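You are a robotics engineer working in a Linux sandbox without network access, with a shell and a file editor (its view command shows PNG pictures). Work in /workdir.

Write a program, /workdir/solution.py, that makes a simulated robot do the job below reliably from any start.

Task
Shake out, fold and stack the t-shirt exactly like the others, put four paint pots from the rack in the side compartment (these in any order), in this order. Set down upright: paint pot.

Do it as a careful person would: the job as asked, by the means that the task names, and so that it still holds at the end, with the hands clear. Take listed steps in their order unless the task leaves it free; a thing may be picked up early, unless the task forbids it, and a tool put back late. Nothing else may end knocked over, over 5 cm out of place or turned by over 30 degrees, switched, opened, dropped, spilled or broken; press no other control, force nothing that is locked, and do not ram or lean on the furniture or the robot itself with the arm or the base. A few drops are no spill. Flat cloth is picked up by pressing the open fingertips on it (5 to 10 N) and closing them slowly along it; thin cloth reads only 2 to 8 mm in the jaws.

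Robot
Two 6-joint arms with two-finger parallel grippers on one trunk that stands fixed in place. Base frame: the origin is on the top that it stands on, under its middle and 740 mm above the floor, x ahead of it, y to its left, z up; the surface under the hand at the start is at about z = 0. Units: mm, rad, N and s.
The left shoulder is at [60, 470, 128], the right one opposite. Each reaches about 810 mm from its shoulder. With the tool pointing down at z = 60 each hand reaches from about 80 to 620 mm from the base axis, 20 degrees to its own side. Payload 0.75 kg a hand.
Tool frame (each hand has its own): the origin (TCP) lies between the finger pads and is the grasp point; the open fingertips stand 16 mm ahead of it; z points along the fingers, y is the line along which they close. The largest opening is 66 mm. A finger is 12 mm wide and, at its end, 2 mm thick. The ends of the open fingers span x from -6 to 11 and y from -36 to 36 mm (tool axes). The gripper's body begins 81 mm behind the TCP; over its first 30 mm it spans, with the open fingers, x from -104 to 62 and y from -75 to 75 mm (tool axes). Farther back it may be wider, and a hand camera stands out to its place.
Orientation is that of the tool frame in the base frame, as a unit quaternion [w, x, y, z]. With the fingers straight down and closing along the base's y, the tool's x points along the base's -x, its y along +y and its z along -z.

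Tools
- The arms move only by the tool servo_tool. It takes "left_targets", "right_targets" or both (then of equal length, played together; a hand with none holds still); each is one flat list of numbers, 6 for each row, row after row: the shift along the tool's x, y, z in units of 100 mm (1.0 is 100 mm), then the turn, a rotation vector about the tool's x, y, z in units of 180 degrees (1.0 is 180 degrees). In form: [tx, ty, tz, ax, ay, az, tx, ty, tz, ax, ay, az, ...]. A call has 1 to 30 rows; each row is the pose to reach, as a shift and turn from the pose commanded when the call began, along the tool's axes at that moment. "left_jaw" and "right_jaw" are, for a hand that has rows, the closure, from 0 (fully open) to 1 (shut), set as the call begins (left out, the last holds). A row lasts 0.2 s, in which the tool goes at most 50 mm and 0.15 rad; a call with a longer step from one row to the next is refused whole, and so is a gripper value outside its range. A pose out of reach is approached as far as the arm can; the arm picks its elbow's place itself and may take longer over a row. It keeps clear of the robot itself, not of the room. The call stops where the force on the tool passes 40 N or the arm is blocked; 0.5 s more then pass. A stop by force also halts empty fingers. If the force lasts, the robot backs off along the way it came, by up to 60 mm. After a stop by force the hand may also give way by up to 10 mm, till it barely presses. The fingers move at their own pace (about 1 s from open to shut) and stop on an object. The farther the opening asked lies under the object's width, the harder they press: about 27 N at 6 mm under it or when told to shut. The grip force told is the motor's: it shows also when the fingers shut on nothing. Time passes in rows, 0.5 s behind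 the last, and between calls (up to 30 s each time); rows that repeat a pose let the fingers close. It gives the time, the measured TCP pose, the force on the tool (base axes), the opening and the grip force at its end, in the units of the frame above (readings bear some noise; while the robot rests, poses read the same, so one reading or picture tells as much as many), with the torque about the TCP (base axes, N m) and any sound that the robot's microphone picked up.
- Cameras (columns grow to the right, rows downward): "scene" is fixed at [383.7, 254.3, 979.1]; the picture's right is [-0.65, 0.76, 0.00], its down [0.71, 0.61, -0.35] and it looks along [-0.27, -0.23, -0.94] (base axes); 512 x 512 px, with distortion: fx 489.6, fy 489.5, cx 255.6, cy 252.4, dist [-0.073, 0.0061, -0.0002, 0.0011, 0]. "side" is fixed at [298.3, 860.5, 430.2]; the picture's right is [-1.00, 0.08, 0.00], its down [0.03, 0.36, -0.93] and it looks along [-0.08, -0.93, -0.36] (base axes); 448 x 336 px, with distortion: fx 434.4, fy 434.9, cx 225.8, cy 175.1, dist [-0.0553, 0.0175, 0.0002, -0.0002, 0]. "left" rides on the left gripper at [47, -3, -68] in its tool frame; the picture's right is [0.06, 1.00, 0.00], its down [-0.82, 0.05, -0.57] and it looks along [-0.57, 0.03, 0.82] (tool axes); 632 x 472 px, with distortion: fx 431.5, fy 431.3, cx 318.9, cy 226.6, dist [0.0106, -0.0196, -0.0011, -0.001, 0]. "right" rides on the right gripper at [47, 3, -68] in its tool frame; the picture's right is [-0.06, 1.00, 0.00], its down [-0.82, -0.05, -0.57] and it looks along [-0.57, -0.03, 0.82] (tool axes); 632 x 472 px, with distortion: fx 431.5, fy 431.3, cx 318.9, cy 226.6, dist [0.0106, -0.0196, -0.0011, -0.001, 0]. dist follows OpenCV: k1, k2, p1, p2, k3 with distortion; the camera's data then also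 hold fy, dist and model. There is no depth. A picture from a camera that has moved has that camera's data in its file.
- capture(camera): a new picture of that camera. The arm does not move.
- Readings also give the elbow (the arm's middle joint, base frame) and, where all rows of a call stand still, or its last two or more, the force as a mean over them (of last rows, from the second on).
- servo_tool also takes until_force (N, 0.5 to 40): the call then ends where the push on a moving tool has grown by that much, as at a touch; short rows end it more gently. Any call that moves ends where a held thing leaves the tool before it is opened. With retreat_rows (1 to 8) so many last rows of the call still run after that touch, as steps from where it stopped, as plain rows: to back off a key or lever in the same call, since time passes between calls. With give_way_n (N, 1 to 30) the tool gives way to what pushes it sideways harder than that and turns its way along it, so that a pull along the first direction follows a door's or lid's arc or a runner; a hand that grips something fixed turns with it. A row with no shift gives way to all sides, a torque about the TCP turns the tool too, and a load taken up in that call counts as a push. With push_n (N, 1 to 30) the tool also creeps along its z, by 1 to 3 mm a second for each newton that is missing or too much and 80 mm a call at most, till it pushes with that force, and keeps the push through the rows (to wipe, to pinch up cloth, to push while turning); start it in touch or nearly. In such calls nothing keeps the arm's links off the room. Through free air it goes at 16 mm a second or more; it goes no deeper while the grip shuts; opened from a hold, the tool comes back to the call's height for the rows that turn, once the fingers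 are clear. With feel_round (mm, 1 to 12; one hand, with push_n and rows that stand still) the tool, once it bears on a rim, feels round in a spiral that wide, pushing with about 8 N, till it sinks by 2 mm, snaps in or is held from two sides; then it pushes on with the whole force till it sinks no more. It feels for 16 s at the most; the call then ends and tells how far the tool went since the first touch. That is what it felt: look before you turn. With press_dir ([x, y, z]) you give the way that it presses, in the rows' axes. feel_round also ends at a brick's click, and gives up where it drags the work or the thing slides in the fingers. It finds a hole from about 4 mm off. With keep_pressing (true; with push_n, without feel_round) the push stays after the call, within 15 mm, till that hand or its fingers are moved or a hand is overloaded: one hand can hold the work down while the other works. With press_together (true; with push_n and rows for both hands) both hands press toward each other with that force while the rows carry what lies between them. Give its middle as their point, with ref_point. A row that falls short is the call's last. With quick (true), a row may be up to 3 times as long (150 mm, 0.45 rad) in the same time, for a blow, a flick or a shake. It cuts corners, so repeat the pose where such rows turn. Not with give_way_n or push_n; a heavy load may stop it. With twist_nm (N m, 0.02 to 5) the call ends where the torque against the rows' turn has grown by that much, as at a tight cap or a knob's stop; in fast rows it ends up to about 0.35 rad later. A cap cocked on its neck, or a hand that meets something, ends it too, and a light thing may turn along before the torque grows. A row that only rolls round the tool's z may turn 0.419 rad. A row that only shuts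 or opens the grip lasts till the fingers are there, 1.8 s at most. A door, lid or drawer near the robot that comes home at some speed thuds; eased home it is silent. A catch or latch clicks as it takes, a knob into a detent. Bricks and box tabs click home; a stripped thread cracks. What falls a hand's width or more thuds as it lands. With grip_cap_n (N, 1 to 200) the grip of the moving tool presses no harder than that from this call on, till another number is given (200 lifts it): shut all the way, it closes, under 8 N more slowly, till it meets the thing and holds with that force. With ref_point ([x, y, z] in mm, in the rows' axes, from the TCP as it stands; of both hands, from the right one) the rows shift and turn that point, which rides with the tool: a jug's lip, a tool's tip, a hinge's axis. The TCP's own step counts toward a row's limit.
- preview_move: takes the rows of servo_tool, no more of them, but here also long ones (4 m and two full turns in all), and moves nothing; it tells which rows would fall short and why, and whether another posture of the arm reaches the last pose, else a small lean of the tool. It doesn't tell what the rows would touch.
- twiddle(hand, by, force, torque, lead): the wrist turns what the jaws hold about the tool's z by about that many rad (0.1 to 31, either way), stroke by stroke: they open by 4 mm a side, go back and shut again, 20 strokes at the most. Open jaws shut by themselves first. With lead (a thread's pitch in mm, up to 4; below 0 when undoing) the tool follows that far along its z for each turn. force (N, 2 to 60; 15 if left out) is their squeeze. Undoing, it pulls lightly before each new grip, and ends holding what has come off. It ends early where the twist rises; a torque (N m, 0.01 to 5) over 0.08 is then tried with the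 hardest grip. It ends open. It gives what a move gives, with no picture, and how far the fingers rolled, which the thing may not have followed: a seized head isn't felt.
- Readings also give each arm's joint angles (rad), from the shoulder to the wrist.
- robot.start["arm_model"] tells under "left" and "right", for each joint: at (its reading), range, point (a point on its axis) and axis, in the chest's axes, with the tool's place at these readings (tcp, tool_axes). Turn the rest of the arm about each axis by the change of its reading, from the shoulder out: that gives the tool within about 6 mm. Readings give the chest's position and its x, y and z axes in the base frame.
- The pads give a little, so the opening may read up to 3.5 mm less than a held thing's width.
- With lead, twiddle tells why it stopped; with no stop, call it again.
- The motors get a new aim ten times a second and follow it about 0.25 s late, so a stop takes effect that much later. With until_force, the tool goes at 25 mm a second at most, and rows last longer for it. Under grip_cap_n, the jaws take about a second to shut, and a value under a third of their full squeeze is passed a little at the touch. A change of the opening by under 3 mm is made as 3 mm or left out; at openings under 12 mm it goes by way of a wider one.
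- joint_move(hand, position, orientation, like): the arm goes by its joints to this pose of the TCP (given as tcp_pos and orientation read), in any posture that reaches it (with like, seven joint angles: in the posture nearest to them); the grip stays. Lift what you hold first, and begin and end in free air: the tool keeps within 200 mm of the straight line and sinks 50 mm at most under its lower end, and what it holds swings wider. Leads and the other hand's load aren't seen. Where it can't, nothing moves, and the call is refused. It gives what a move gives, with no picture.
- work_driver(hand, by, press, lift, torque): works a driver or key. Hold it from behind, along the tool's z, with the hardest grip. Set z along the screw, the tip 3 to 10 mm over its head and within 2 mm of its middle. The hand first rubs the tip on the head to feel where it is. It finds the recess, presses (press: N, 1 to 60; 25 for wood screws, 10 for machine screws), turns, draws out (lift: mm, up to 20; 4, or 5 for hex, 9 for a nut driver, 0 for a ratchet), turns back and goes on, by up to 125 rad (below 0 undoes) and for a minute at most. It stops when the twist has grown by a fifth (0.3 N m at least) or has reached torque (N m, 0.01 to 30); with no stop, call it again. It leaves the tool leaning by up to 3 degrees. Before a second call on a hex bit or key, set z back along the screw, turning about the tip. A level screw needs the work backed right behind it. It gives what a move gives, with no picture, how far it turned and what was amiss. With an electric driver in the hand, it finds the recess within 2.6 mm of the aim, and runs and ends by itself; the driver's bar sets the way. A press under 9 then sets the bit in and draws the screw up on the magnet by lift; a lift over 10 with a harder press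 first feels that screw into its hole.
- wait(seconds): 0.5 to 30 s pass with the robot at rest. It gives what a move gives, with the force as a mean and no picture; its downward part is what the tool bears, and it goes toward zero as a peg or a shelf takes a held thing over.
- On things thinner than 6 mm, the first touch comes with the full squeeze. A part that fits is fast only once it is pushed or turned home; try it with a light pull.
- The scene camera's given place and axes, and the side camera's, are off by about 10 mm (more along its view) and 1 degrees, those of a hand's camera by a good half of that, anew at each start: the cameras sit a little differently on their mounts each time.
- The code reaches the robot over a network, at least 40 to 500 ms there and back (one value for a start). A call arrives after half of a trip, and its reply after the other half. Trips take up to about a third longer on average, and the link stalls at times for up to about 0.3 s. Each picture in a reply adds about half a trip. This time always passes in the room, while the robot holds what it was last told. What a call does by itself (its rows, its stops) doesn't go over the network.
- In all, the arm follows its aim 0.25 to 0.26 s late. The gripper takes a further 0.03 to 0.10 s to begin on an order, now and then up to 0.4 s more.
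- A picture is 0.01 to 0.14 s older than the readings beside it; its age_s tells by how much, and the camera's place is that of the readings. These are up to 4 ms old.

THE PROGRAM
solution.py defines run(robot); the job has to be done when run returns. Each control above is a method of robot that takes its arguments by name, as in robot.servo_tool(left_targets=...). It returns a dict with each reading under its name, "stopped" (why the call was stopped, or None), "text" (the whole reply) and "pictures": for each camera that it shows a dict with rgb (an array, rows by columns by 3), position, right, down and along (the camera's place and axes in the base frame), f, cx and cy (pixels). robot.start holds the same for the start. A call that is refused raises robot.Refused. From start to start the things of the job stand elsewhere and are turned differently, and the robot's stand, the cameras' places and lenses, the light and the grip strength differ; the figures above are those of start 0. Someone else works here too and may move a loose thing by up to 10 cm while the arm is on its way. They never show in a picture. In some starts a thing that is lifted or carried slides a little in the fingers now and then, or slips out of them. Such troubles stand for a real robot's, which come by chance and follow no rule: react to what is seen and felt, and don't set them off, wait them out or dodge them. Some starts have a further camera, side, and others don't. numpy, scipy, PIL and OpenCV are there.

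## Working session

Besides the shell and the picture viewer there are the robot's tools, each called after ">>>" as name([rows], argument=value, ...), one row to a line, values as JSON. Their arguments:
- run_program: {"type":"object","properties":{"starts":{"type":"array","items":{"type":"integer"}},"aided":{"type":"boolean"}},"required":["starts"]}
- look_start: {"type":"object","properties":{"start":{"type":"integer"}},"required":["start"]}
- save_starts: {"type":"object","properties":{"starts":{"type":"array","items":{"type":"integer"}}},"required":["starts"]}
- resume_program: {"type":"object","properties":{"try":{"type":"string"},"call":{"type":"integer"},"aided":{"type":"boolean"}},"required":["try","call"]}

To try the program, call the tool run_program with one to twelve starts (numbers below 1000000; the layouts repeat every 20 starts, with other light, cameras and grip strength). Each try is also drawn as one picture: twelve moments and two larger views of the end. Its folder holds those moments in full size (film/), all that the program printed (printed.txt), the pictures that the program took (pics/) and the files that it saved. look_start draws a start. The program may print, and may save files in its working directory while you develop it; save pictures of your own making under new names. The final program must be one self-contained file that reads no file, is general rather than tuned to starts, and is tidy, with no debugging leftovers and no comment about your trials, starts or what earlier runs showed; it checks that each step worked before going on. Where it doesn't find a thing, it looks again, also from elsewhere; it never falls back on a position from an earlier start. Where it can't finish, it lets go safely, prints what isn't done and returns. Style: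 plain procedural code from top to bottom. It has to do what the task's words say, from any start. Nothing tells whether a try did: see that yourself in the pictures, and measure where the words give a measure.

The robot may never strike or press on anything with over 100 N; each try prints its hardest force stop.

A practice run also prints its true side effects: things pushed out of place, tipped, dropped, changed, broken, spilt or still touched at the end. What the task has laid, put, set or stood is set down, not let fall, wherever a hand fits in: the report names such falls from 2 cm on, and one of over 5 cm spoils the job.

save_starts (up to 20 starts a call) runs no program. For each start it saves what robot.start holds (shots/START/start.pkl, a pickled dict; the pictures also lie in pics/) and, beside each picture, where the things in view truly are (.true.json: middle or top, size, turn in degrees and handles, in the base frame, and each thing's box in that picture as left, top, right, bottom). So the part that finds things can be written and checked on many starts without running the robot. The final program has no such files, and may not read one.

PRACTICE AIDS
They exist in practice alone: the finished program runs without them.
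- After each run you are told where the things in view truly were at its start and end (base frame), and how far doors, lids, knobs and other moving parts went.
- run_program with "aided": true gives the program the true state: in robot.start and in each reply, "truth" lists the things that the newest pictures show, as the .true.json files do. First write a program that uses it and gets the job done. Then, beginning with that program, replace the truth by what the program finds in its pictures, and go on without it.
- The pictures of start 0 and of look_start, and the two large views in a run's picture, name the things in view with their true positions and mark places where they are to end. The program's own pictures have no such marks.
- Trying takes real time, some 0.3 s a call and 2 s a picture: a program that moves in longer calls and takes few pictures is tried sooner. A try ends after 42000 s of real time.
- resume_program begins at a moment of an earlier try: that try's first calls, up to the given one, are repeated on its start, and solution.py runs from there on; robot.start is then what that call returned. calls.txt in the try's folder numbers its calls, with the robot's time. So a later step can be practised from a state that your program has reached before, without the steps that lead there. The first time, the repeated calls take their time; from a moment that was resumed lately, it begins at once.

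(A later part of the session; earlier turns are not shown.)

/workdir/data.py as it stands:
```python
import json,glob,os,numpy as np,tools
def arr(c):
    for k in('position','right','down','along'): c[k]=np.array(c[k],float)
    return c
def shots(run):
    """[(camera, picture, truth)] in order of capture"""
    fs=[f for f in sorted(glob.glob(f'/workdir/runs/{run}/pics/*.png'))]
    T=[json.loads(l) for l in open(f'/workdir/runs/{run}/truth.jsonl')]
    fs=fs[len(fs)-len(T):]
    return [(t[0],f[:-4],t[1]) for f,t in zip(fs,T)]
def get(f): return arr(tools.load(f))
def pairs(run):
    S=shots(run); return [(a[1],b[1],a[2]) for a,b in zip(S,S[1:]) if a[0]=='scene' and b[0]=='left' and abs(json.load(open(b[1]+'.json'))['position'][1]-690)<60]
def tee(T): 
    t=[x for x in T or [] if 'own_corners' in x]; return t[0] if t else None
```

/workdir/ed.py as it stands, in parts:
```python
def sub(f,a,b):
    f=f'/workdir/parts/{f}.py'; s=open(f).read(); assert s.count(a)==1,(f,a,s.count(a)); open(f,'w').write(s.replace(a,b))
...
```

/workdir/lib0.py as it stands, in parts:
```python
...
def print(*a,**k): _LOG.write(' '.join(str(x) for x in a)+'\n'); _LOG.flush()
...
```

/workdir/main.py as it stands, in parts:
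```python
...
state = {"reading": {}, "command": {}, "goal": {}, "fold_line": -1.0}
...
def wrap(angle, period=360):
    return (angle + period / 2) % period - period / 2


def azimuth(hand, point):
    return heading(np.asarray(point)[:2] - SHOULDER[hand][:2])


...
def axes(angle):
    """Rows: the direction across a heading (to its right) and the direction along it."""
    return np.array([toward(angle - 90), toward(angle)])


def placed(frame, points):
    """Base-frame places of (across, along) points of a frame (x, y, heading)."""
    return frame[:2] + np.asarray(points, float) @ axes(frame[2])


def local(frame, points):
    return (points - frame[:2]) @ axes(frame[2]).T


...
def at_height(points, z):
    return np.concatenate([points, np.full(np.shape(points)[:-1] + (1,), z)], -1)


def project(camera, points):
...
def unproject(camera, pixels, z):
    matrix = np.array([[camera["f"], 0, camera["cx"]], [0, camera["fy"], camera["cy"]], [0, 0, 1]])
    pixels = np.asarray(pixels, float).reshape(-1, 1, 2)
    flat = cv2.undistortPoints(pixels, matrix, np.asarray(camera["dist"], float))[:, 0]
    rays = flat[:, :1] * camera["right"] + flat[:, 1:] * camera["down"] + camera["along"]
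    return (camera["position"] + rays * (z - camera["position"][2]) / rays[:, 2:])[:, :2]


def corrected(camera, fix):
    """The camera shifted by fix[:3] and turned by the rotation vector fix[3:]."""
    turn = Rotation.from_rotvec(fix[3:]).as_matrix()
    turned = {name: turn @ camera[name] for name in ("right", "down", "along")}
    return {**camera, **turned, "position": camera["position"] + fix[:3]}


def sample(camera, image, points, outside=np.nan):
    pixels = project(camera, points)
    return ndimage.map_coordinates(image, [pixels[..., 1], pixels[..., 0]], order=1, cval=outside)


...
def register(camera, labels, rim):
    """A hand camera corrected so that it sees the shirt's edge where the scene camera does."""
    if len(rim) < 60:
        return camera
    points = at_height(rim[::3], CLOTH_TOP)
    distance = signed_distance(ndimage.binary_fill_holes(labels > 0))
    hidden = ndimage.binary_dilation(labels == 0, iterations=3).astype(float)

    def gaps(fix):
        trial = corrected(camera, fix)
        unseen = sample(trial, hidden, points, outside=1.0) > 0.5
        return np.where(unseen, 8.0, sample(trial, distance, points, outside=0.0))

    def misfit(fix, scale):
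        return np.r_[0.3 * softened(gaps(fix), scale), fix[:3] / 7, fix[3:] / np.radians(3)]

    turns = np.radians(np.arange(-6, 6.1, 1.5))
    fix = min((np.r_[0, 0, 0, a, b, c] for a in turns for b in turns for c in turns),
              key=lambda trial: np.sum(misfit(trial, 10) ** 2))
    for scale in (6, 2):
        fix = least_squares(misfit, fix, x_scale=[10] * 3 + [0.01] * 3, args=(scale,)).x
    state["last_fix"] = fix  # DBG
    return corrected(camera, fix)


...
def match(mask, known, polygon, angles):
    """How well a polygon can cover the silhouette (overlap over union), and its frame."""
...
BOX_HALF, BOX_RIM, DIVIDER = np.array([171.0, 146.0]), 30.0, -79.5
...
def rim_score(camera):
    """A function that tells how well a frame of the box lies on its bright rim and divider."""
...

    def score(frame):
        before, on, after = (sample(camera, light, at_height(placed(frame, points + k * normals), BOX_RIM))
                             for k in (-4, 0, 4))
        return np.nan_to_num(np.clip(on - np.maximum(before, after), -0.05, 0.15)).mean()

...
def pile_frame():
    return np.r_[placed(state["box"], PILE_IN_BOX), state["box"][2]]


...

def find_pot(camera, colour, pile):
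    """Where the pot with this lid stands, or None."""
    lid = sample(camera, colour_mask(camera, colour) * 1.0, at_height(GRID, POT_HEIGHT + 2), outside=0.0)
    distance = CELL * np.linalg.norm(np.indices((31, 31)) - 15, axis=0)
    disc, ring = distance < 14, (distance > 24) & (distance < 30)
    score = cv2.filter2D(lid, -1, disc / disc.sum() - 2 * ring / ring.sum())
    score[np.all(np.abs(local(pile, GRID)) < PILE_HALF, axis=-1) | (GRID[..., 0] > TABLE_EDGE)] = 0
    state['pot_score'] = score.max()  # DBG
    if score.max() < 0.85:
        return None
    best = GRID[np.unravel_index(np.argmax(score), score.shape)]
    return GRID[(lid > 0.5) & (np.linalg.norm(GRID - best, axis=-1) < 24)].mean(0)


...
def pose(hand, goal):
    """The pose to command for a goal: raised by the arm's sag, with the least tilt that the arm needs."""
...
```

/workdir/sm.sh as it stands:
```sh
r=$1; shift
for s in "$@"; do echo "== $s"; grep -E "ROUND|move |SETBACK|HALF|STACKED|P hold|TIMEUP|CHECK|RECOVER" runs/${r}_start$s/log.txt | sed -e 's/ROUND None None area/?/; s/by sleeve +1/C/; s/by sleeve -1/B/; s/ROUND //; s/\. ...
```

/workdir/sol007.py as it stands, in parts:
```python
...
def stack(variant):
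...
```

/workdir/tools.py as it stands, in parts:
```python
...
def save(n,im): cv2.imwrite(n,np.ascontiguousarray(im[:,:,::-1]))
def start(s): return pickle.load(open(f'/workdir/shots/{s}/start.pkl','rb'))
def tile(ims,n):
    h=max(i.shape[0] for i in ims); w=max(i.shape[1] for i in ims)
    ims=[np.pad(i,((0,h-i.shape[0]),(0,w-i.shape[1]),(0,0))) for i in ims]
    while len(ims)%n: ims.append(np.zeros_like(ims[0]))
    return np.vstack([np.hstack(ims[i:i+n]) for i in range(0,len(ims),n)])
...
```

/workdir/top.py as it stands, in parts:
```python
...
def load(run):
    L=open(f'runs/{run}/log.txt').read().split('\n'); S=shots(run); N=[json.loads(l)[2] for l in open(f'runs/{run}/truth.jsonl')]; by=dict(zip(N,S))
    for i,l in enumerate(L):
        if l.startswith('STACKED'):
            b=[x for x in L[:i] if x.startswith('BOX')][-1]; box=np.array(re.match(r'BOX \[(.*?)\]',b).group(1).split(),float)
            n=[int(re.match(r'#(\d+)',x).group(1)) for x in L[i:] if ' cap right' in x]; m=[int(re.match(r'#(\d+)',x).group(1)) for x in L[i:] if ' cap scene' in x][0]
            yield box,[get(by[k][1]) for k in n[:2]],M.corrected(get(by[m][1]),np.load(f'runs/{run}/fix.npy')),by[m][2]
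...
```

```bash
cd /workdir; python - <<'E'
import json,pickle
for s in (56,57,59,60,61,63,65):
    L=[json.loads(l) for l in open(f'runs/035_start{s}/truth.jsonl')]
    last=[l for l in L if l[0]=='scene'][-1]
    for t in last[1]:
        if s==60 or 'own_corners' in t: print(s,t)
d=pickle.load(open('shots/0/start.pkl','rb'))
print([ (j['range']) for j in d['arm_model']['right']['joints']] if 'joints' in d['arm_model']['right'] else d['arm_model']['right'])
E
cat v3.py; cat tc.py; cat build.py
```

```text
56 {'name': 'teal t-shirt', 'centre': [403.0, -146.0, 60.0], 'corners': [[503.0, -243.0, 72.0], [473.0, -34.0, 68.0], [288.0, -42.0, 41.0], [295.0, -256.0, 53.0]], 'top_z': 103.0, 'own_corners': [[356.0, -148.0, 48.0], [329.0, -129.0, 47.0], [362.0, -154.0, 52.0], [395.0, -112.0, 47.0]], 'lies_open': 0.29, 'neck': [266.0, -163.0, 47.0]}
57 {'name': 'teal t-shirt', 'centre': [348.0, -168.0, 57.0], 'corners': [[468.0, -85.0, 65.0], [268.0, -55.0, 42.0], [235.0, -261.0, 61.0], [446.0, -257.0, 61.0]], 'top_z': 81.0, 'own_corners': [[232.0, -139.0, 43.0], [249.0, -81.0, 36.0], [356.0, -200.0, 61.0], [298.0, -116.0, 46.0]], 'lies_open': 0.26, 'neck': [234.0, -166.0, 60.0]}
59 {'name': 'teal t-shirt', 'centre': [398.0, -168.0, 66.0], 'corners': [[512.0, -93.0, 27.0], [257.0, -75.0, 50.0], [220.0, -164.0, 58.0], [501.0, -251.0, 42.0]], 'top_z': 118.0, 'own_corners': [[365.0, -106.0, 54.0], [272.0, -120.0, 57.0], [387.0, -168.0, 68.0], [500.0, -107.0, 7.0]], 'lies_open': 0.25, 'neck': [351.0, -234.0, 66.0]}
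60 {'name': 'teal t-shirt', 'centre': [376.0, -165.0, 57.0], 'corners': [[482.0, -78.0, 61.0], [276.0, -55.0, 32.0], [260.0, -257.0, 59.0], [479.0, -271.0, 61.0]], 'top_z': 82.0, 'own_corners': [[273.0, -177.0, 47.0], [265.0, -74.0, 47.0], [377.0, -184.0, 53.0], [358.0, -123.0, 46.0]], 'lies_open': 0.27, 'neck': [255.0, -149.0, 60.0]}
60 {'name': 'paint pot', 'centre': [151.0, -168.0, 30.0], 'size': [33.0, 33.0, 48.0], 'yaw': 85.0, 'tilt': 0, 'foot_top_z': [6.0, 54.0]}
60 {'name': 'side compartment', 'top': [376.0, -11.0, 4.0], 'size': [88.0, 289.0], 'yaw': 88.0}
60 {'name': 'paint pot', 'centre': [166.0, 12.0, 30.0], 'size': [33.0, 33.0, 48.0], 'yaw': 85.0, 'tilt': 0, 'foot_top_z': [6.0, 54.0]}
60 {'name': 'paint pot', 'centre': [161.0, -48.0, 30.0], 'size': [33.0, 33.0, 48.0], 'yaw': 85.0, 'tilt': 0, 'foot_top_z': [6.0, 54.0]}
60 {'name': 'paint pot', 'centre': [156.0, -108.0, 30.0], 'size': [33.0, 33.0, 48.0], 'yaw': 85.0, 'tilt': 0, 'foot_top_z': [6.0, 54.0]}
60 {'name': 'folded t-shirt', 'centre': [374.0, -183.0, 35.0], 'size': [215.0, 244.0, 21.0], 'yaw': 89.0, 'tilt': 0, 'foot_top_z': [25.0, 45.0]}
60 {'name': 'folded t-shirt', 'centre': [368.0, -183.0, 14.0], 'size': [215.0, 244.0, 21.0], 'yaw': 87.0, 'tilt': 0, 'foot_top_z': [2.0, 26.0]}
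60 {'name': 'gift box', 'centre': [372.0, -136.0, 15.0], 'size': [345.0, 295.0, 30.0], 'yaw': 88.0, 'tilt': 0, 'foot_top_z': [0.0, 30.0]}
61 {'name': 'teal t-shirt', 'centre': [368.0, -198.0, 58.0], 'corners': [[483.0, -106.0, 61.0], [288.0, -80.0, 53.0], [245.0, -303.0, 49.0], [477.0, -295.0, 70.0]], 'top_z': 80.0, 'own_corners': [[276.0, -214.0, 48.0], [267.0, -143.0, 47.0], [352.0, -221.0, 56.0], [317.0, -153.0, 46.0]], 'lies_open': 0.27, 'neck': [256.0, -183.0, 47.0]}
63 {'name': 'teal t-shirt', 'centre': [376.0, -190.0, 57.0], 'corners': [[488.0, -107.0, 60.0], [269.0, -76.0, 32.0], [247.0, -276.0, 56.0], [496.0, -283.0, 64.0]], 'top_z': 78.0, 'own_corners': [[254.0, -226.0, 46.0], [279.0, -91.0, 45.0], [345.0, -209.0, 55.0], [397.0, -168.0, 46.0]], 'lies_open': 0.28, 'neck': [257.0, -182.0, 54.0]}
65 {'name': 'teal t-shirt', 'centre': [365.0, -165.0, 60.0], 'corners': [[464.0, -253.0, 77.0], [466.0, -50.0, 58.0], [267.0, -60.0, 48.0], [262.0, -255.0, 75.0]], 'top_z': 92.0, 'own_corners': [[271.0, -142.0, 47.0], [259.0, -80.0, 46.0], [379.0, -203.0, 67.0], [342.0, -172.0, 46.0]], 'lies_open': 0.28, 'neck': [257.0, -149.0, 61.0]}
{'at': [1.07338, 0.42691, 0.0, 0.85539, 0.00192, 1.88286, 1.06413], 'range': [[-3.05433, 3.05433], [-1.81514, 1.22173], [0.0, 0.0], [0.03491, 3.10669], [-3.05433, 3.05433], [-1.8326, 2.19911], [-3.05433, 3.05433]], 'point': [[60.0, -470.0, -48.0], [60.0, -470.0, 0.0], [60.0, -470.0, 0.0], [145.1, -313.2, 248.5], [236.6, -144.7, 305.4], [282.4, -60.5, 333.8], [281.0, -62.5, 229.1]], 'axis': [[0.0, 0.0, 1.0], [-0.8788, 0.4772, 0.0], [0.0, 0.0, 0.0], [-0.8788, 0.4772, 0.0], [0.4575, 0.8425, 0.2845], [-0.879, 0.4767, 0.0019], [-0.0129, -0.0198, -0.9997]], 'slides': [False, False, False, False, False, False, False], 'tcp': [279.9, -64.4, 134.1],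 'tool_axes': [[-0.9999, -0.0089, 0.0123], [-0.0092, 0.9998, -0.0197], [-0.0121, -0.0198, -0.9997]]}
"""python v3.py RUN starts : top view and low view of each stack"""
import sys,re,json,numpy as np,cv2,os,main as M
from data import *; from tools import tile,save
ims=[]
for s in sys.argv[2:]:
    run=f'{sys.argv[1]}_start{s}'; L=open(f'runs/{run}/log.txt').read().split('\n'); by=dict(zip([json.loads(l)[2] for l in open(f'runs/{run}/truth.jsonl')],shots(run)))
    for i,l in enumerate(L):
        if l.startswith('STACKED'):
            for cam,box in (('right',(0,400,110,530)),('left',(40,440,110,530))):
                n=[int(re.match(r'#(\d+)',x).group(1)) for x in L[i:] if ' cap '+cam in x][0]
                im=np.ascontiguousarray(get(by[n][1])['rgb'][box[0]:box[1],box[2]:box[3]]); cv2.putText(im,s+l[7:],(2,20),0,.6,(255,0,0),2); ims.append(im)
save('v/a.png',tile(ims,4))
"""true corners of the stacked shirt in the pile frame (across: - is the compartment side; along: - is the collar end)"""
import sys,json,re,numpy as np,main as M
for s in sys.argv[2:]:
    run=f'runs/{sys.argv[1]}_start{s}'; L=open(run+'/log.txt').read().split('\n'); R=[json.loads(l) for l in open(run+'/truth.jsonl')]
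    for i,l in enumerate(L):
        if not l.startswith('STACKED'): continue
        n=[int(re.match(r'#(\d+)',x).group(1)) for x in L[i:] if ' cap ' in x][0]
        A=[x for c,T,k in R if k<=n+5 for x in T or []]; p=[x for x in A if x['name']=='folded t-shirt' and x['centre'][2]>30][-1]; t=[x for x in A if 'neck' in x][-1]
        fr=np.r_[p['centre'][:2],M.wrap(p['yaw'],90)]; q=lambda v:M.local(fr,np.array(v)[...,:2]).round().astype(int).tolist()
        c=np.array(q(t['corners'])); c=c[np.lexsort((c[:,0],c[:,1]>0))]
        b=[x for x in L[:i] if x.startswith('BOX')][-1]; box=np.array(re.match(r'BOX \[(.*?)\]',b).group(1).split(),float)
        print(s,'out',(np.abs(c)-M.PILE_HALF).round().astype(int).tolist(),'mid',q(t['centre']),'neck',q(t['neck']),t['neck'][2],'own',q(t['own_corners']),'top',t['top_z'],'aim',q(M.placed(box,M.PILE_IN_BOX)),round(box[2]-fr[2],1))
"""python build.py [override.py | --final]: parts -> main.py and solution.py"""
import glob,sys,re
src=''.join(open(f).read() for f in sorted(glob.glob('/workdir/parts/*.py'))).rstrip()+'\n'
open('/workdir/main.py','w').write(src)
if sys.argv[1:]==['--final']:
    src=''.join(l for l in src.splitlines(True) if not l.rstrip().endswith('# DBG'))
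elif sys.argv[1:]: src+='\n\n'+open(sys.argv[1]).read()
open('/workdir/solution.py','w').write(src)
```

```bash
cd /workdir; for r in 034 035; do for f in runs/${r}_start*/log.txt; do echo $f $(grep -A60 HALF $f | grep -E "MISSED|P hold" | head -4 | cut -c1-60 | tr '\n' '|'); done; done; ls runs/035_start60; nproc
```

```text
runs/034_start44/log.txt MISSED {'right': 0.0, 'left': 3.6}| MISSED {'left': 4.1}| P hold -236 39 4.8 3.4 [215.2 211.4] [405.8 178.8] 193 176|
runs/034_start45/log.txt
runs/034_start46/log.txt MISSED {'right': 0.0}| MISSED {'right': 0.0}| MISSED {'right': 0.0}|
runs/034_start47/log.txt MISSED {'right': 1.8, 'left': 4.5}| MISSED {'right': 0.0}| MISSED {'right': 0.0}|
runs/034_start48/log.txt
runs/034_start49/log.txt
runs/034_start50/log.txt MISSED {'right': 1.7}| MISSED {'right': 0.0}| MISSED {'right': 0.0}| P hold -239 48 5.8 2.4 [209.2 206.6] [398.5 169.9] 181 173|
runs/034_start51/log.txt MISSED {'right': 0.0, 'left': 3.7}| MISSED {'right': 0.0, 'left': 3.7}| MISSED {'right': 0.0}|
runs/034_start52/log.txt MISSED {'right': 0.0, 'left': 4.5}| MISSED {'right': 0.0}| MISSED {'right': 0.0}|
runs/034_start53/log.txt MISSED {'right': 0.0, 'left': 4.0}| MISSED {'right': 0.0, 'left': 4.0}| MISSED {'right': 0.0}|
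runs/034_start54/log.txt
runs/034_start55/log.txt MISSED {'right': 1.8}|
runs/035_start56/log.txt MISSED {'right': 0.0}| P hold -228 39 6.2 3.5 [204.2 204.8] [383.4 164.6] 174 169|
runs/035_start57/log.txt MISSED {'right': 0.0}| P hold -242 45 5.1 4.2 [216.4 209. ] [407.1 174.9] 189 187|
runs/035_start58/log.txt
runs/035_start59/log.txt MISSED {'right': 0.0, 'left': 3.5}| MISSED {'right': 2.0, 'left': 3.6}| P hold -252 50 2.1 1.7 [220.5 216.1] [420.4 181.8] 195 197|
runs/035_start60/log.txt MISSED {'right': 0.0}| P hold -238 46 4.8 5.2 [219.1 206.6] [405.8 175.7] 184 177|
runs/035_start61/log.txt MISSED {'right': 0.0}| P hold -225 33 6.0 3.1 [213.4 206.5] [392.1 170.7] 176 170|
runs/035_start62/log.txt P hold -230 30 7.2 3.2 [220.4 209.4] [406.1 173.9] 188 186|
runs/035_start63/log.txt MISSED {'right': 0.0}| P hold -241 45 6.9 2.1 [222.6 222. ] [413.1 190.4] 187 182|
runs/035_start64/log.txt
runs/035_start65/log.txt MISSED {'right': 0.0, 'left': 4.1}| P hold -240 36 5.5 3.3 [216.6 208.2] [410.7 175.6] 198 189|
runs/035_start66/log.txt MISSED {'right': 0.0}| MISSED {'right': 0.0}| MISSED {'right': 0.0}|
runs/035_start67/log.txt MISSED {'right': 1.6, 'left': 3.6}| MISSED {'right': 0.0, 'left': 4.0}| MISSED {'right': 0.0}|
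calls.txt
film
film.png
fix.npy
log.txt
pics
printed.txt
solution.py
text.txt
truth.jsonl
2
```

```bash
cd /workdir; grep -m3 -A3 "^#178 " runs/035_start66/text.txt | cut -c1-900; cat > t25.py <<'E'
import pickle,numpy as np,main as M
from scipy.spatial.transform import Rotation as R
from scipy.optimize import least_squares
d=pickle.load(open('shots/0/start.pkl','rb')); m=d['arm_model']['right']
at=np.array(m['at'])
def fk(q):
    p=np.array(m['tcp'],float); T=np.array(m['tool_axes']).T
    for j in range(6,-1,-1):
        a=np.array(m['axis'][j]); 
        if not a.any(): continue
        r=R.from_rotvec(a*(q[j]-at[j])).as_matrix(); c=np.array(m['point'][j]); p=r@(p-c)+c; T=r@T
    return p+[0,0,128],T
for spot in ((207,204),(222,222)):
  az=M.azimuth('right',spot)
  for off in (-162,-166,-170):
    t0=M.pose('right',np.array([*spot,18,az+off,0]))[1]; tilt=np.degrees(np.arccos(-t0[2,2]))
    for lean in (0,-tilt/abs(np.cos(np.radians(off)))):
        p,T=M.pose('right',np.array([*spot,18,az+off,lean]))
        def f(q):
            q=np.r_[q[:2],0,q[2:]]; a,b=fk(q); return np.r_[a-p,200*R.from_matrix(b.T@T).as_rotvec()]
        s=least_squares(f,[np.radians(az),.8,.5,0,1.,np.radians(off)])
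        print(spot,off,round(tilt,1),round(lean,1),'roll',np.degrees(np.arcsin(T[2,1])).round(1),np.degrees(s.x).round(0),round(s.cost,3))
E
python t25.py
```

```text
#178 clock: 384.6
left_tcp_pos: [403.9, 173.5, 16.6]
left_orientation: [-0.005, 0.748, 0.664, -0.002]
left_contact_force: [1.1, -0.3, 5.0]
(207, 204) -162 32.0 0 roll 9.4 [  78.   58.   38.    0.   52. -198.] 0.0
(207, 204) -162 32.0 -33.6 roll 0.2 [  74.   58.   38.   15.   52. -207.] 0.0
(207, 204) -166 32.0 0 roll 7.4 [  78.   58.   38.    0.   52. -194.] 0.0
(207, 204) -166 32.0 -33.0 roll 0.1 [  75.   58.   39.   11.   52. -201.] 0.0
(207, 204) -170 32.0 0 roll 5.3 [  78.   58.   38.    0.   52. -190.] 0.0
(207, 204) -170 32.0 -32.5 roll -0.0 [  76.   58.   38.    8.   53. -195.] 0.0
(222, 222) -162 39.0 0 roll 11.2 [  77.   59.   39.    0.   44. -198.] 0.0
(222, 222) -162 39.0 -41.0 roll 0.2 [  73.   60.   38.   20.   45. -212.] 0.0
(222, 222) -166 39.0 0 roll 8.8 [  77.   59.   39.    0.   44. -194.] 0.0
(222, 222) -166 39.0 -40.2 roll 0.0 [  74.   60.   38.   16.   45. -204.] 0.0
(222, 222) -170 39.0 0 roll 6.3 [  77.   59.   39.    0.   44. -190.] 0.0
(222, 222) -170 39.0 -39.6 roll -0.0 [  75.   59.   38.   11.   44. -197.] 0.0
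```

```bash
cd /workdir; C=110 bash sm.sh 035 56 57 58 59 60 61 62 63 64 65 66 67; grep -m1 -A12 "^#2 " runs/035_start66/text.txt | grep -i "joint"; cat ov.py
```

```text
== 56
? 31324 p 1728.0|? 54532 p 196.0|open  126620 p 0.0|>side -1|open  150116 p 0.0|>shoulders 1|ready  129696 p 7132.0
HALF [196.3 292.7 172.1] 240 10380.0 358 [212 227 244 238 239 226 225]|  P hold -228 39 6.2 3.5 [204.2 204.8] [383.4 164.6] 174 169|STACKED|STACKED patted|
== 57
? 29924 p 20.0|? 62428 p 7360.0|? 67988 p 276.0|open  115100 p 0.0|>side -1|open  129592 p 0.0|>side -1|open  141364 p 0.0|>shoulders 1|ready  144236 p 10696.0
HALF [203.4 296.7 174.3] 228 10708.0 364 [238 243 245 246 245 244 241]|  P hold -242 45 5.1 4.2 [216.4 209. ] [407.1 174.9] 189 187|STACKED|STACKED patted|
== 58
? 29764 p 144.0|? 64352 p 0.0|? 117036 p 20.0|? 88872 p 0.0|? 95436 p 0.0|? 90572 p 0.0|C  115332 p 9800.0|>shoulders 1|open  133388 p 20.0|>side -1|? 114020 p 0.0|TIMEUP|
== 59
? 30052 p 0.0|? 69780 p 0.0|? 72032 p 2760.0|open  120912 p 0.0|>side -1|open  119844 p 0.0|>side -1|open  122936 p 0.0|>side 1|open  143888 p 7272.0|>shoulders -1|ready  144084 p 10696.0
HALF [207.4 303.8 174.5] 228 10652.0 352 [191 251 252 251 247 245 241]|  P hold -252 50 2.1 1.7 [220.5 216.1] [420.4 181.8] 195 197|STACKED|STACKED patted|
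== 60
? 30400 p 672.0|? 56720 p 0.0|B  103896 p 6340.0|>side 1|open  154984 p 0.0|>shoulders 1|ready  136892 p 7836.0
HALF [205.2 294.1 175.1] 223 10004.0 354 [234 237 238 239 241 243 245]|  P hold -238 46 4.8 5.2 [219.1 206.6] [405.8 175.7] 184 177|STACKED|STACKED patted|
== 61
? 29812 p 64.0|? 53704 p 0.0|B  99672 p 0.0|>side 1|open  134196 p 0.0|>side 1|open  160292 p 10564.0|>shoulders -1|ready  138424 p 10440.0
HALF [201.2 294.4 173.4] 238 10580.0 347 [219 225 240 229 236 226 221]|  P hold -225 33 6.0 3.1 [213.4 206.5] [392.1 170.7] 176 170|STACKED|STACKED patted|
== 62
? 30292 p 0.0|? 53880 p 0.0|B  106176 p 8172.0|>side 1|open  143124 p 0.0|>shoulders 1|ready  136832 p 6148.0
HALF [208.8 297.2 173.7] 234 10972.0 352 [227 229 240 232 237 234 234]|  P hold -230 30 7.2 3.2 [220.4 209.4] [406.1 173.9] 188 186
SETBACK stopped in row 9 (right hand): the held thing left the tool; the commanded pose is now the measured on|? 44996 p 9324.0|? 44044 p 0.0|? 75084 p 4440.0|TIMEUP|
== 63
? 29548 p 212.0|? 53360 p 44.0|? 75648 p 4592.0|C  106596 p 0.0|>shoulders 1|open  133504 p 3904.0|>side -1|open  166244 p 10344.0|>shoulders -1|ready  147168 p 10708.0
HALF [208.9 309.5 175. ] 227 10492.0 376 [218 240 242 244 245 245 243]|  P hold -241 45 6.9 2.1 [222.6 222. ] [413.1 190.4] 187 182|STACKED|STACKED patted|
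== 64
? 31048 p 708.0|? 54120 p 1340.0|? 80664 p 0.0|? 87064 p 0.0|? 95132 p 0.0|open  120464 p 0.0|>side -1|open  133868 p 1352.0|>shoulders -1|open  131560 p 792.0|>side -1|open  130564 p 1180.0|>side -1|open  135676 p 3284.0|>shoulders -1|? 136084 p 2584.0|TIMEUP|
== 65
? 29940 p 20.0|? 58940 p 0.0|? 67460 p 0.0|open  121432 p 0.0|? 97996 p 0.0|B  121884 p 0.0|>side 1|open  158864 p 10400.0|>shoulders -1|ready  143508 p 10400.0
HALF [203.4 295.7 174.8] 235 11072.0 359 [239 240 238 237 243 236 236]|  P hold -240 36 5.5 3.3 [216.6 208.2] [410.7 175.6] 198 189|STACKED|STACKED patted|
== 66
? 31324 p 568.0|? 52964 p 0.0|? 64616 p 0.0|C  113384 p 1012.0|>shoulders 1|open  135176 p 0.0|>side -1|open  139036 p 0.0|>shoulders 1|open  133512 p 3148.0|>side -1|open  156876 p 8676.0|>shoulders -1|ready  155048 p 10288.0
HALF [199.2 302.1 173. ] 233 10752.0 359 [240 243 244 244 246 246 244]
SETBACK the fingers did not catch the cloth|TIMEUP|
== 67
? 29616 p 0.0|? 62632 p 0.0|? 91616 p 10140.0|B  125212 p 20.0|>side 1|open  155000 p 7412.0|>shoulders -1|ready  147808 p 10148.0
HALF [193.2 291.2 173.6] 237 10472.0 351 [236 235 244 235 246 229 229]
SETBACK the fingers did not catch the cloth|? 89028 p 10196.0|? 91188 p 0.0|TIMEUP|
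left_joint angles: [-0.506, 0.222, 0.0, 0.888, -0.003, 2.042, -2.356]
"""python ov.py RUN starts... : one tile per survey (scene + left cam merged)"""
import sys,re,json,numpy as np,cv2,os
from data import *; from tools import tile,save; import main as M
MM=3.6; X,Y=np.meshgrid(640-MM*np.arange(200),720-MM*np.arange(205),indexing='ij'); P=M.at_height(np.stack([X,Y],-1),4.)
def px(p): return (int((720-p[1])/MM),int((640-p[0])/MM))
def warp(c,P=P):
    uv=M.project(c,P).astype(np.float32); h,w=c['rgb'].shape[:2]
    return cv2.remap(c['rgb'],uv[...,0],uv[...,1],cv2.INTER_LINEAR),(uv[...,0]>0)&(uv[...,0]<w-1)&(uv[...,1]>0)&(uv[...,1]<h-1)
def surveys(run):
    S=shots(run); N=[json.loads(l)[2] for l in open(f'runs/{run}/truth.jsonl')]
    return [(n,a[1],b[1],a[2]) for n,a,b in zip(N,S,S[1:]) if a[0]=='scene' and b[0]=='left']
def merged(run,a,b,P=P):
    sc=M.corrected(get(a),np.load(f'runs/{run}/fix.npy')); lf=get(b)
    view=M.from_above(sc,M.classify(sc)); known=M.ndimage.binary_erosion(M.ndimage.binary_closing(view!=0),iterations=2)
    lf=M.register(lf,M.classify(lf),M.rim_of(M.silhouette(view),known))
    A,ok=warp(sc,P); B,_=warp(lf,P); return np.ascontiguousarray(np.where(ok[...,None],A,B))
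if __name__=='__main__':
    ims=[]; W=int(os.environ.get('W',9))
    for s in sys.argv[2:]:
        run=f'{sys.argv[1]}_start{s}'; L=open(f'runs/{run}/log.txt').read().split('\n'); row=[]
        for n,a,b,T in surveys(run)[1:]:
            im=merged(run,a,b); t=tee(T)
            if t:
                for k,p in zip('HhsSN',t['own_corners']+[t['neck']]): cv2.putText(im,k,tuple(np.add(px(p),(-4,4))),0,.4,(255,255,0),1)
            i=[k for k,l in enumerate(L) if l.startswith(f'#{n+1} cap')][0]; txt=' '.join(l for l in L[i+1:i+3] if not l.startswith('#') and 'fits' not in l)
            lab=txt.replace('ROUND ','').replace('by the sleeves','D').replace('by sleeve +1','C').replace('by sleeve -1','B').strip()[:4]
            cv2.putText(im,f'{s} #{n} {lab}',(2,196),0,.42,(255,0,0),1); row.append(im)
        ims+=row+[0*row[0]]*(-len(row)%W)
    save(os.environ.get('O','v/a.png'),tile(ims,W))
```

```bash
cd /workdir; W=10 python ov.py 035 58 64 66 59 57 65 && python -c "
from PIL import Image; print(Image.open('/workdir/v/a.png').size)"
```

```text
(2050, 1200)
```

View /workdir/v/a.png

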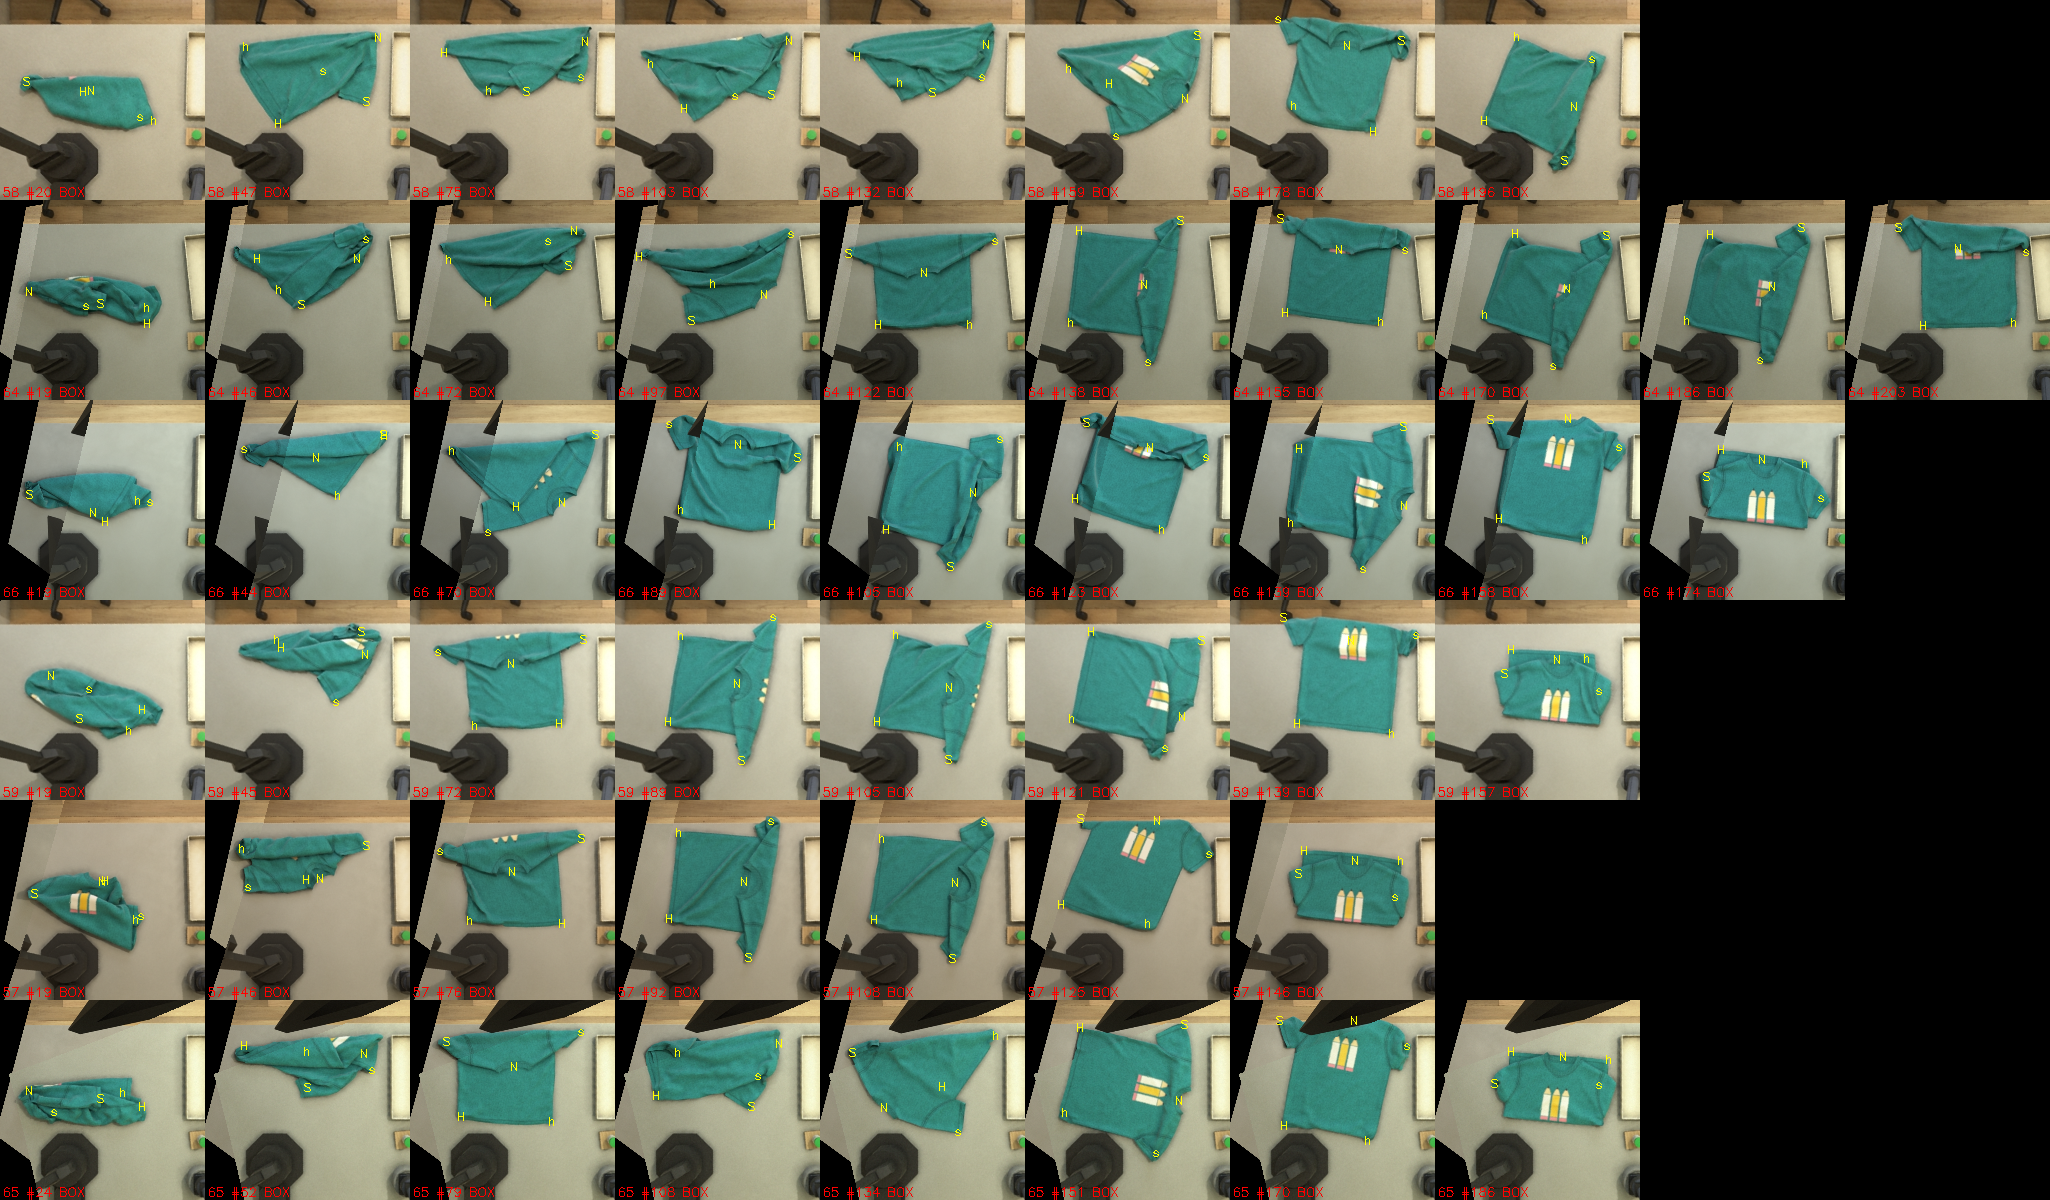

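```bash
cd /workdir; cp -r parts parts_035b; cat ed.py; python - <<'E'
from ed import *
sub('d_box','''    def score(frame):
        before, on, after = (sample(camera, light, at_height(placed(frame, points + k * normals), BOX_RIM))
                             for k in (-4, 0, 4))''','''    def score(frame, seen=camera):
        before, on, after = (sample(seen, light, at_height(placed(frame, points + k * normals), BOX_RIM))
                             for k in (-4, 0, 4))''')
sub('d_box','''def find_pot(''','''def register_on_box(camera):
    """A hand camera above the box, corrected so that it sees the rim where the scene camera does."""
    score, turns = rim_score(camera), np.radians(np.arange(-8, 8.1, 0.2))
    steps = [np.outer(turns, np.r_[0, 0, 0, axis, 0]) for axis in axes(state["box"][2])]
    steps += [np.outer(np.arange(-15, 16, 3), [0, 0, 1, 0, 0, 0]), np.outer(turns / 4, [0, 0, 0, 0, 0, 1])]

    def quality(fix):
        return score(state["box"], corrected(camera, fix))

    def improved(fix):
        for step in 2 * steps:
            fix = max(fix + step, key=quality)
        return fix

    fix = max((improved(np.r_[0, 0, 0, 0, 0, turn]) for turn in turns[5::12]), key=quality)
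    state["last_fix"] = (fix[2], np.degrees(fix[3:]), round(quality(fix), 3))  # DBG
    return corrected(camera, fix)


def find_pot(''')
E
python build.py; cat > t26.py <<'E'
import sys,re,json,numpy as np,cv2,os,time,main as M
from data import *; from tools import tile,save
ims=[]
A,B=np.meshgrid(np.arange(-200,200,1.),np.arange(-170,170,1.)); Q=np.stack([A,B],-1)
for arg in sys.argv[1:]:
    r,s=arg.split(':'); run=f'{r}_start{s}'; L=open(f'runs/{run}/log.txt').read().split('\n'); R=[json.loads(l) for l in open(f'runs/{run}/truth.jsonl')]; by=dict(zip([x[2] for x in R],shots(run)))
    for i,l in enumerate(L):
        if l.startswith('STACKED p'):
            n=[int(re.match(r'#(\d+)',x).group(1)) for x in L[i:] if ' cap right' in x][0]
            b=[x for x in L[:i] if x.startswith('BOX')][-1]; M.state['box']=np.array(re.match(r'BOX \[(.*?)\]',b).group(1).split(),float)
            t0=time.time(); cam=M.register_on_box(get(by[n][1])); print(s,M.state['last_fix'],round(time.time()-t0,1))
            P=M.at_height(M.placed(M.pile_frame(),Q),52.); uv=M.project(cam,P).astype(np.float32); im=cv2.remap(cam['rgb'],uv[...,0],uv[...,1],cv2.INTER_LINEAR)
            def draw(pts,z,col):
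                xy=M.unproject(cam,M.project(cam,M.at_height(pts,z)),52.); cv2.polylines(im,[np.int32(M.local(M.pile_frame(),xy)+[200,170])],True,col,1)
            draw(M.placed(M.state['box'],M.BOX_HALF*M.CORNERS),30.,(255,0,0)); draw(M.placed(M.pile_frame(),M.PILE_HALF*M.CORNERS),52.,(255,255,0))
            T=[x for c,T,k in R if k<=n+1 for x in T or []]; t=[x for x in T if 'neck' in x]; p=[x for x in T if x['name']=='folded t-shirt' and x['centre'][2]>30]
            if t:
                t=t[-1]; p=p[-1]
                cv2.polylines(im,[np.int32(M.local(M.pile_frame(),np.array(t['corners'])[:,:2])+[200,170])],True,(255,0,255),1)
                cv2.polylines(im,[np.int32(M.local(M.pile_frame(),M.placed(np.r_[p['centre'][:2],M.wrap(p['yaw'],90)],M.PILE_HALF*M.CORNERS))+[200,170])],True,(255,255,255),1)
                cv2.circle(im,tuple(np.int32(M.local(M.pile_frame(),np.array(t['neck'][:2]))+[200,170]).tolist()),3,(255,0,255),-1)
            cv2.putText(im,s,(2,20),0,.6,(255,0,0),2); ims.append(cv2.resize(im,None,fx=1.25,fy=1.25))
save('v/a.png',tile(ims,4))
E
python t26.py 035:56 035:57 035:59 035:60 035:61 035:63 035:65
```

```text
def sub(f,a,b):
    f=f'/workdir/parts/{f}.py'; s=open(f).read(); assert s.count(a)==1,(f,a,s.count(a)); open(f,'w').write(s.replace(a,b))
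def between(f,a,b,new):
    f=f'/workdir/parts/{f}.py'; s=open(f).read(); i=s.index(a); j=s.index(b,i) if b else len(s); open(f,'w').write(s[:i]+new+s[j:])
56 (3.0, array([ 0.4,  0. , -1.5]), 0.101) 0.6
57 (-3.0, array([-4. ,  0.3,  1.7]), 0.038) 0.6
59 (0.0, array([ 0.2, -1.4,  2.9]), 0.098) 0.6
60 (-3.0, array([-1.4,  1.6, -1.5]), 0.07) 0.6
61 (-3.0, array([ 1.2, -0.6, -1.1]), 0.119) 0.6
63 (-3.0, array([-2. , -0.4,  0.1]), 0.091) 0.6
65 (3.0, array([-2.2,  1. , -0. ]), 0.036) 0.6
```

View /workdir/v/a.png

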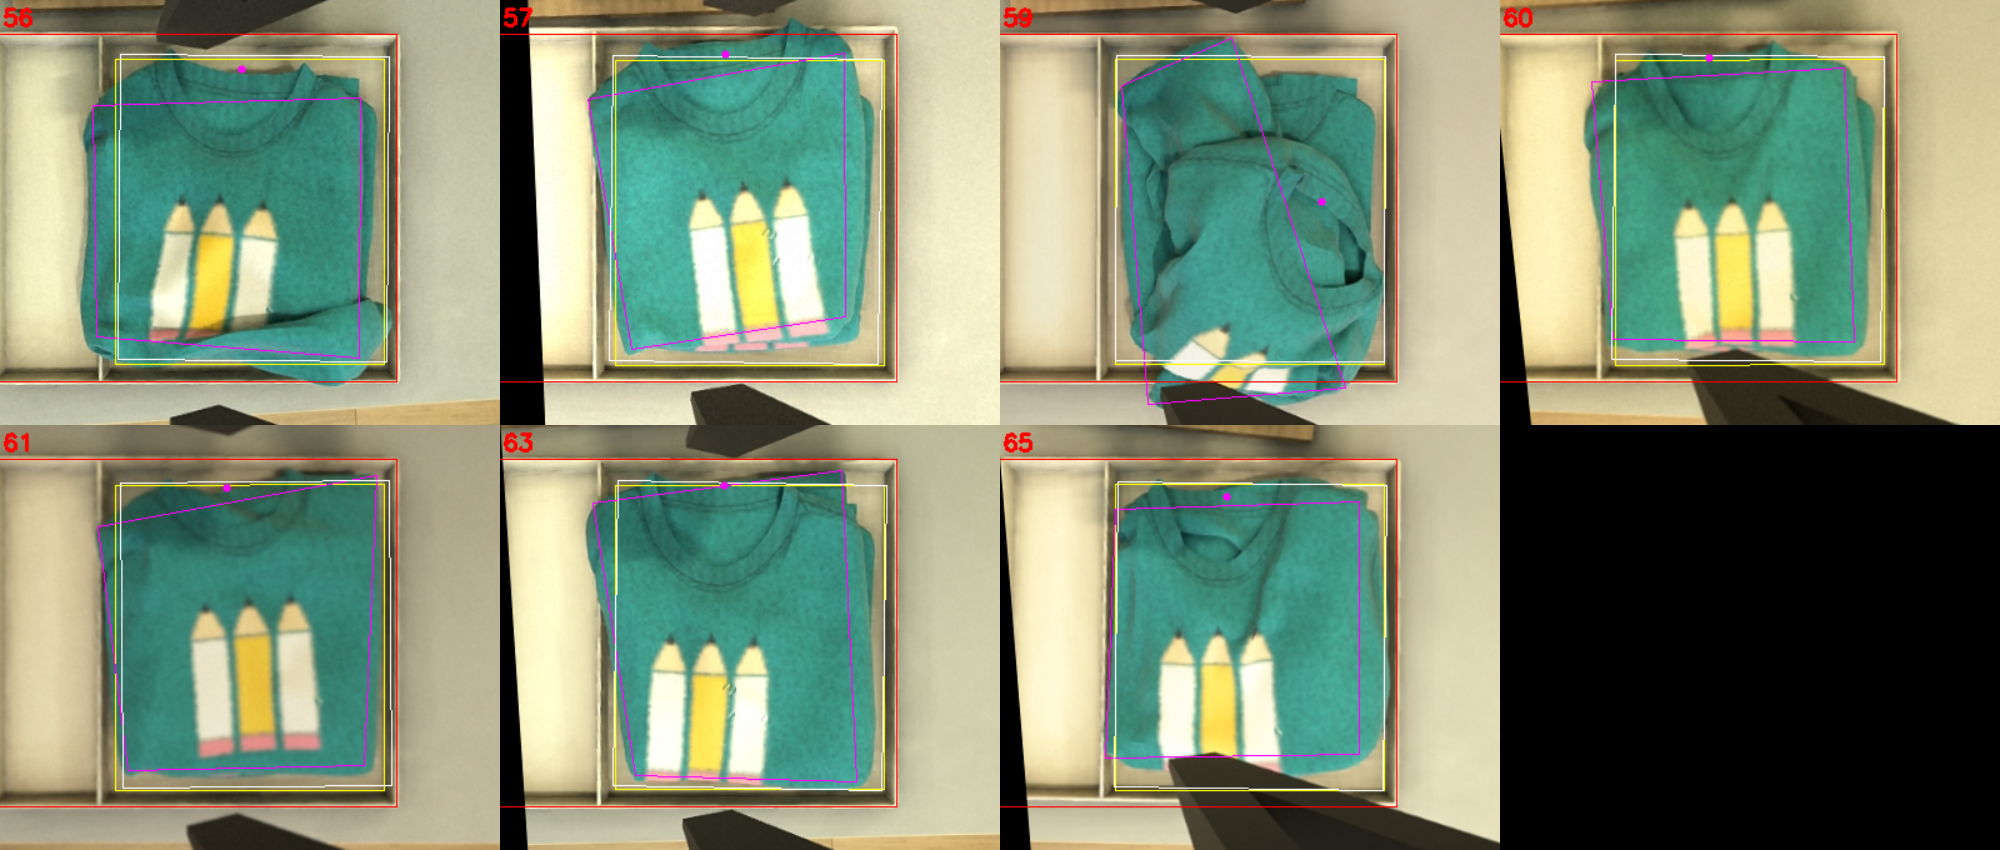

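```bash
cd /workdir; cat var.py; cat > t27.py <<'E'
import sys,re,json,numpy as np,cv2,os,time,main as M
from data import *; from tools import tile,save
ims=[]
A,B=np.meshgrid(np.arange(-200,200,1.2),np.arange(-170,170,1.2)); Q=np.stack([A,B],-1)
for s in sys.argv[2:]:
    run=f'{sys.argv[1]}_start{s}'; L=open(f'runs/{run}/log.txt').read().split('\n'); R=[json.loads(l) for l in open(f'runs/{run}/truth.jsonl')]; by=dict(zip([x[2] for x in R],shots(run))); row={}
    for i,l in enumerate(L):
        if l.startswith('VARIANT'):
            n=[int(re.match(r'#(\d+)',x).group(1)) for x in L[i:] if ' cap scene' in x][0]
            b=[x for x in L[:i] if x.startswith('BOX')][-1]; M.state['box']=np.array(re.match(r'BOX \[(.*?)\]',b).group(1).split(),float)
            cam=M.corrected(get(by[n][1]),np.load(f'runs/{run}/fix.npy'))
            P=M.at_height(M.placed(M.pile_frame(),Q),65.); uv=M.project(cam,P).astype(np.float32); im=cv2.remap(cam['rgb'],uv[...,0],uv[...,1],cv2.INTER_LINEAR)
            cv2.polylines(im,[np.int32((M.PILE_HALF*M.CORNERS+[200,170])/1.2)],True,(255,255,0),1)
            cv2.putText(im,s+l[7:],(2,20),0,.6,(255,0,0),2); row[l[8]]=im
    ims+=[row.get(k,0*im) for k in 'ABCDEF']
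save('v/a.png',tile(ims,6))
E
python t27.py 035 56 57 60 61 63 65
```

```text
"""true geometry per held variant / stacked state"""
import sys,json,re,numpy as np,main as M
for s in sys.argv[2:]:
    run=f'runs/{sys.argv[1]}_start{s}'; L=open(run+'/log.txt').read().split('\n'); R=[json.loads(l) for l in open(run+'/truth.jsonl')]
    for i,l in enumerate(L):
        if not l.startswith(('STACKED','VARIANT')): continue
        n=[int(re.match(r'#(\d+)',x).group(1)) for x in L[i:] if ' cap ' in x][0]; m=n+(3 if l[0]=='S' else 0)
        p=[x for c,T,k in R if k<=m for x in T or [] if x['name']=='folded t-shirt' and x['centre'][2]>30][-1]; t=[x for c,T,k in R if n<=k<=m for x in T or [] if 'neck' in x]
        if not t: print(s,l,'-'); continue
        t=t[-1]; fr=np.r_[p['centre'][:2],M.wrap(p['yaw'],90)]; q=lambda v:M.local(fr,np.array(v)[...,:2]).round().astype(int).tolist()
        c=np.array(q(t['corners'])); c=c[np.lexsort((c[:,0],c[:,1]>0))]
        h=[x for x in L[:i] if 'servo' in x][-1]; hs=[np.array(x.split(),float) for x in re.findall(r'\| . \[(.*?)\]',h)]
        o=np.array(q(t['own_corners']))
        print(s,l[-6:].replace('IANT',''),'out',str((np.abs(c)-M.PILE_HALF).round().astype(int).tolist()).replace(' ',''),'mid',q(t['centre']),int(t['centre'][2]),'neck',q(t['neck']),int(t['neck'][2]),'own',str(o.tolist()).replace(' ',''),'top',int(t['top_z']),t['lies_open'],*([q(hs[0])+[int(hs[0][2])],q(hs[1])+[int(hs[1][2])]] if l[0]=='V' else []))
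    print()
```

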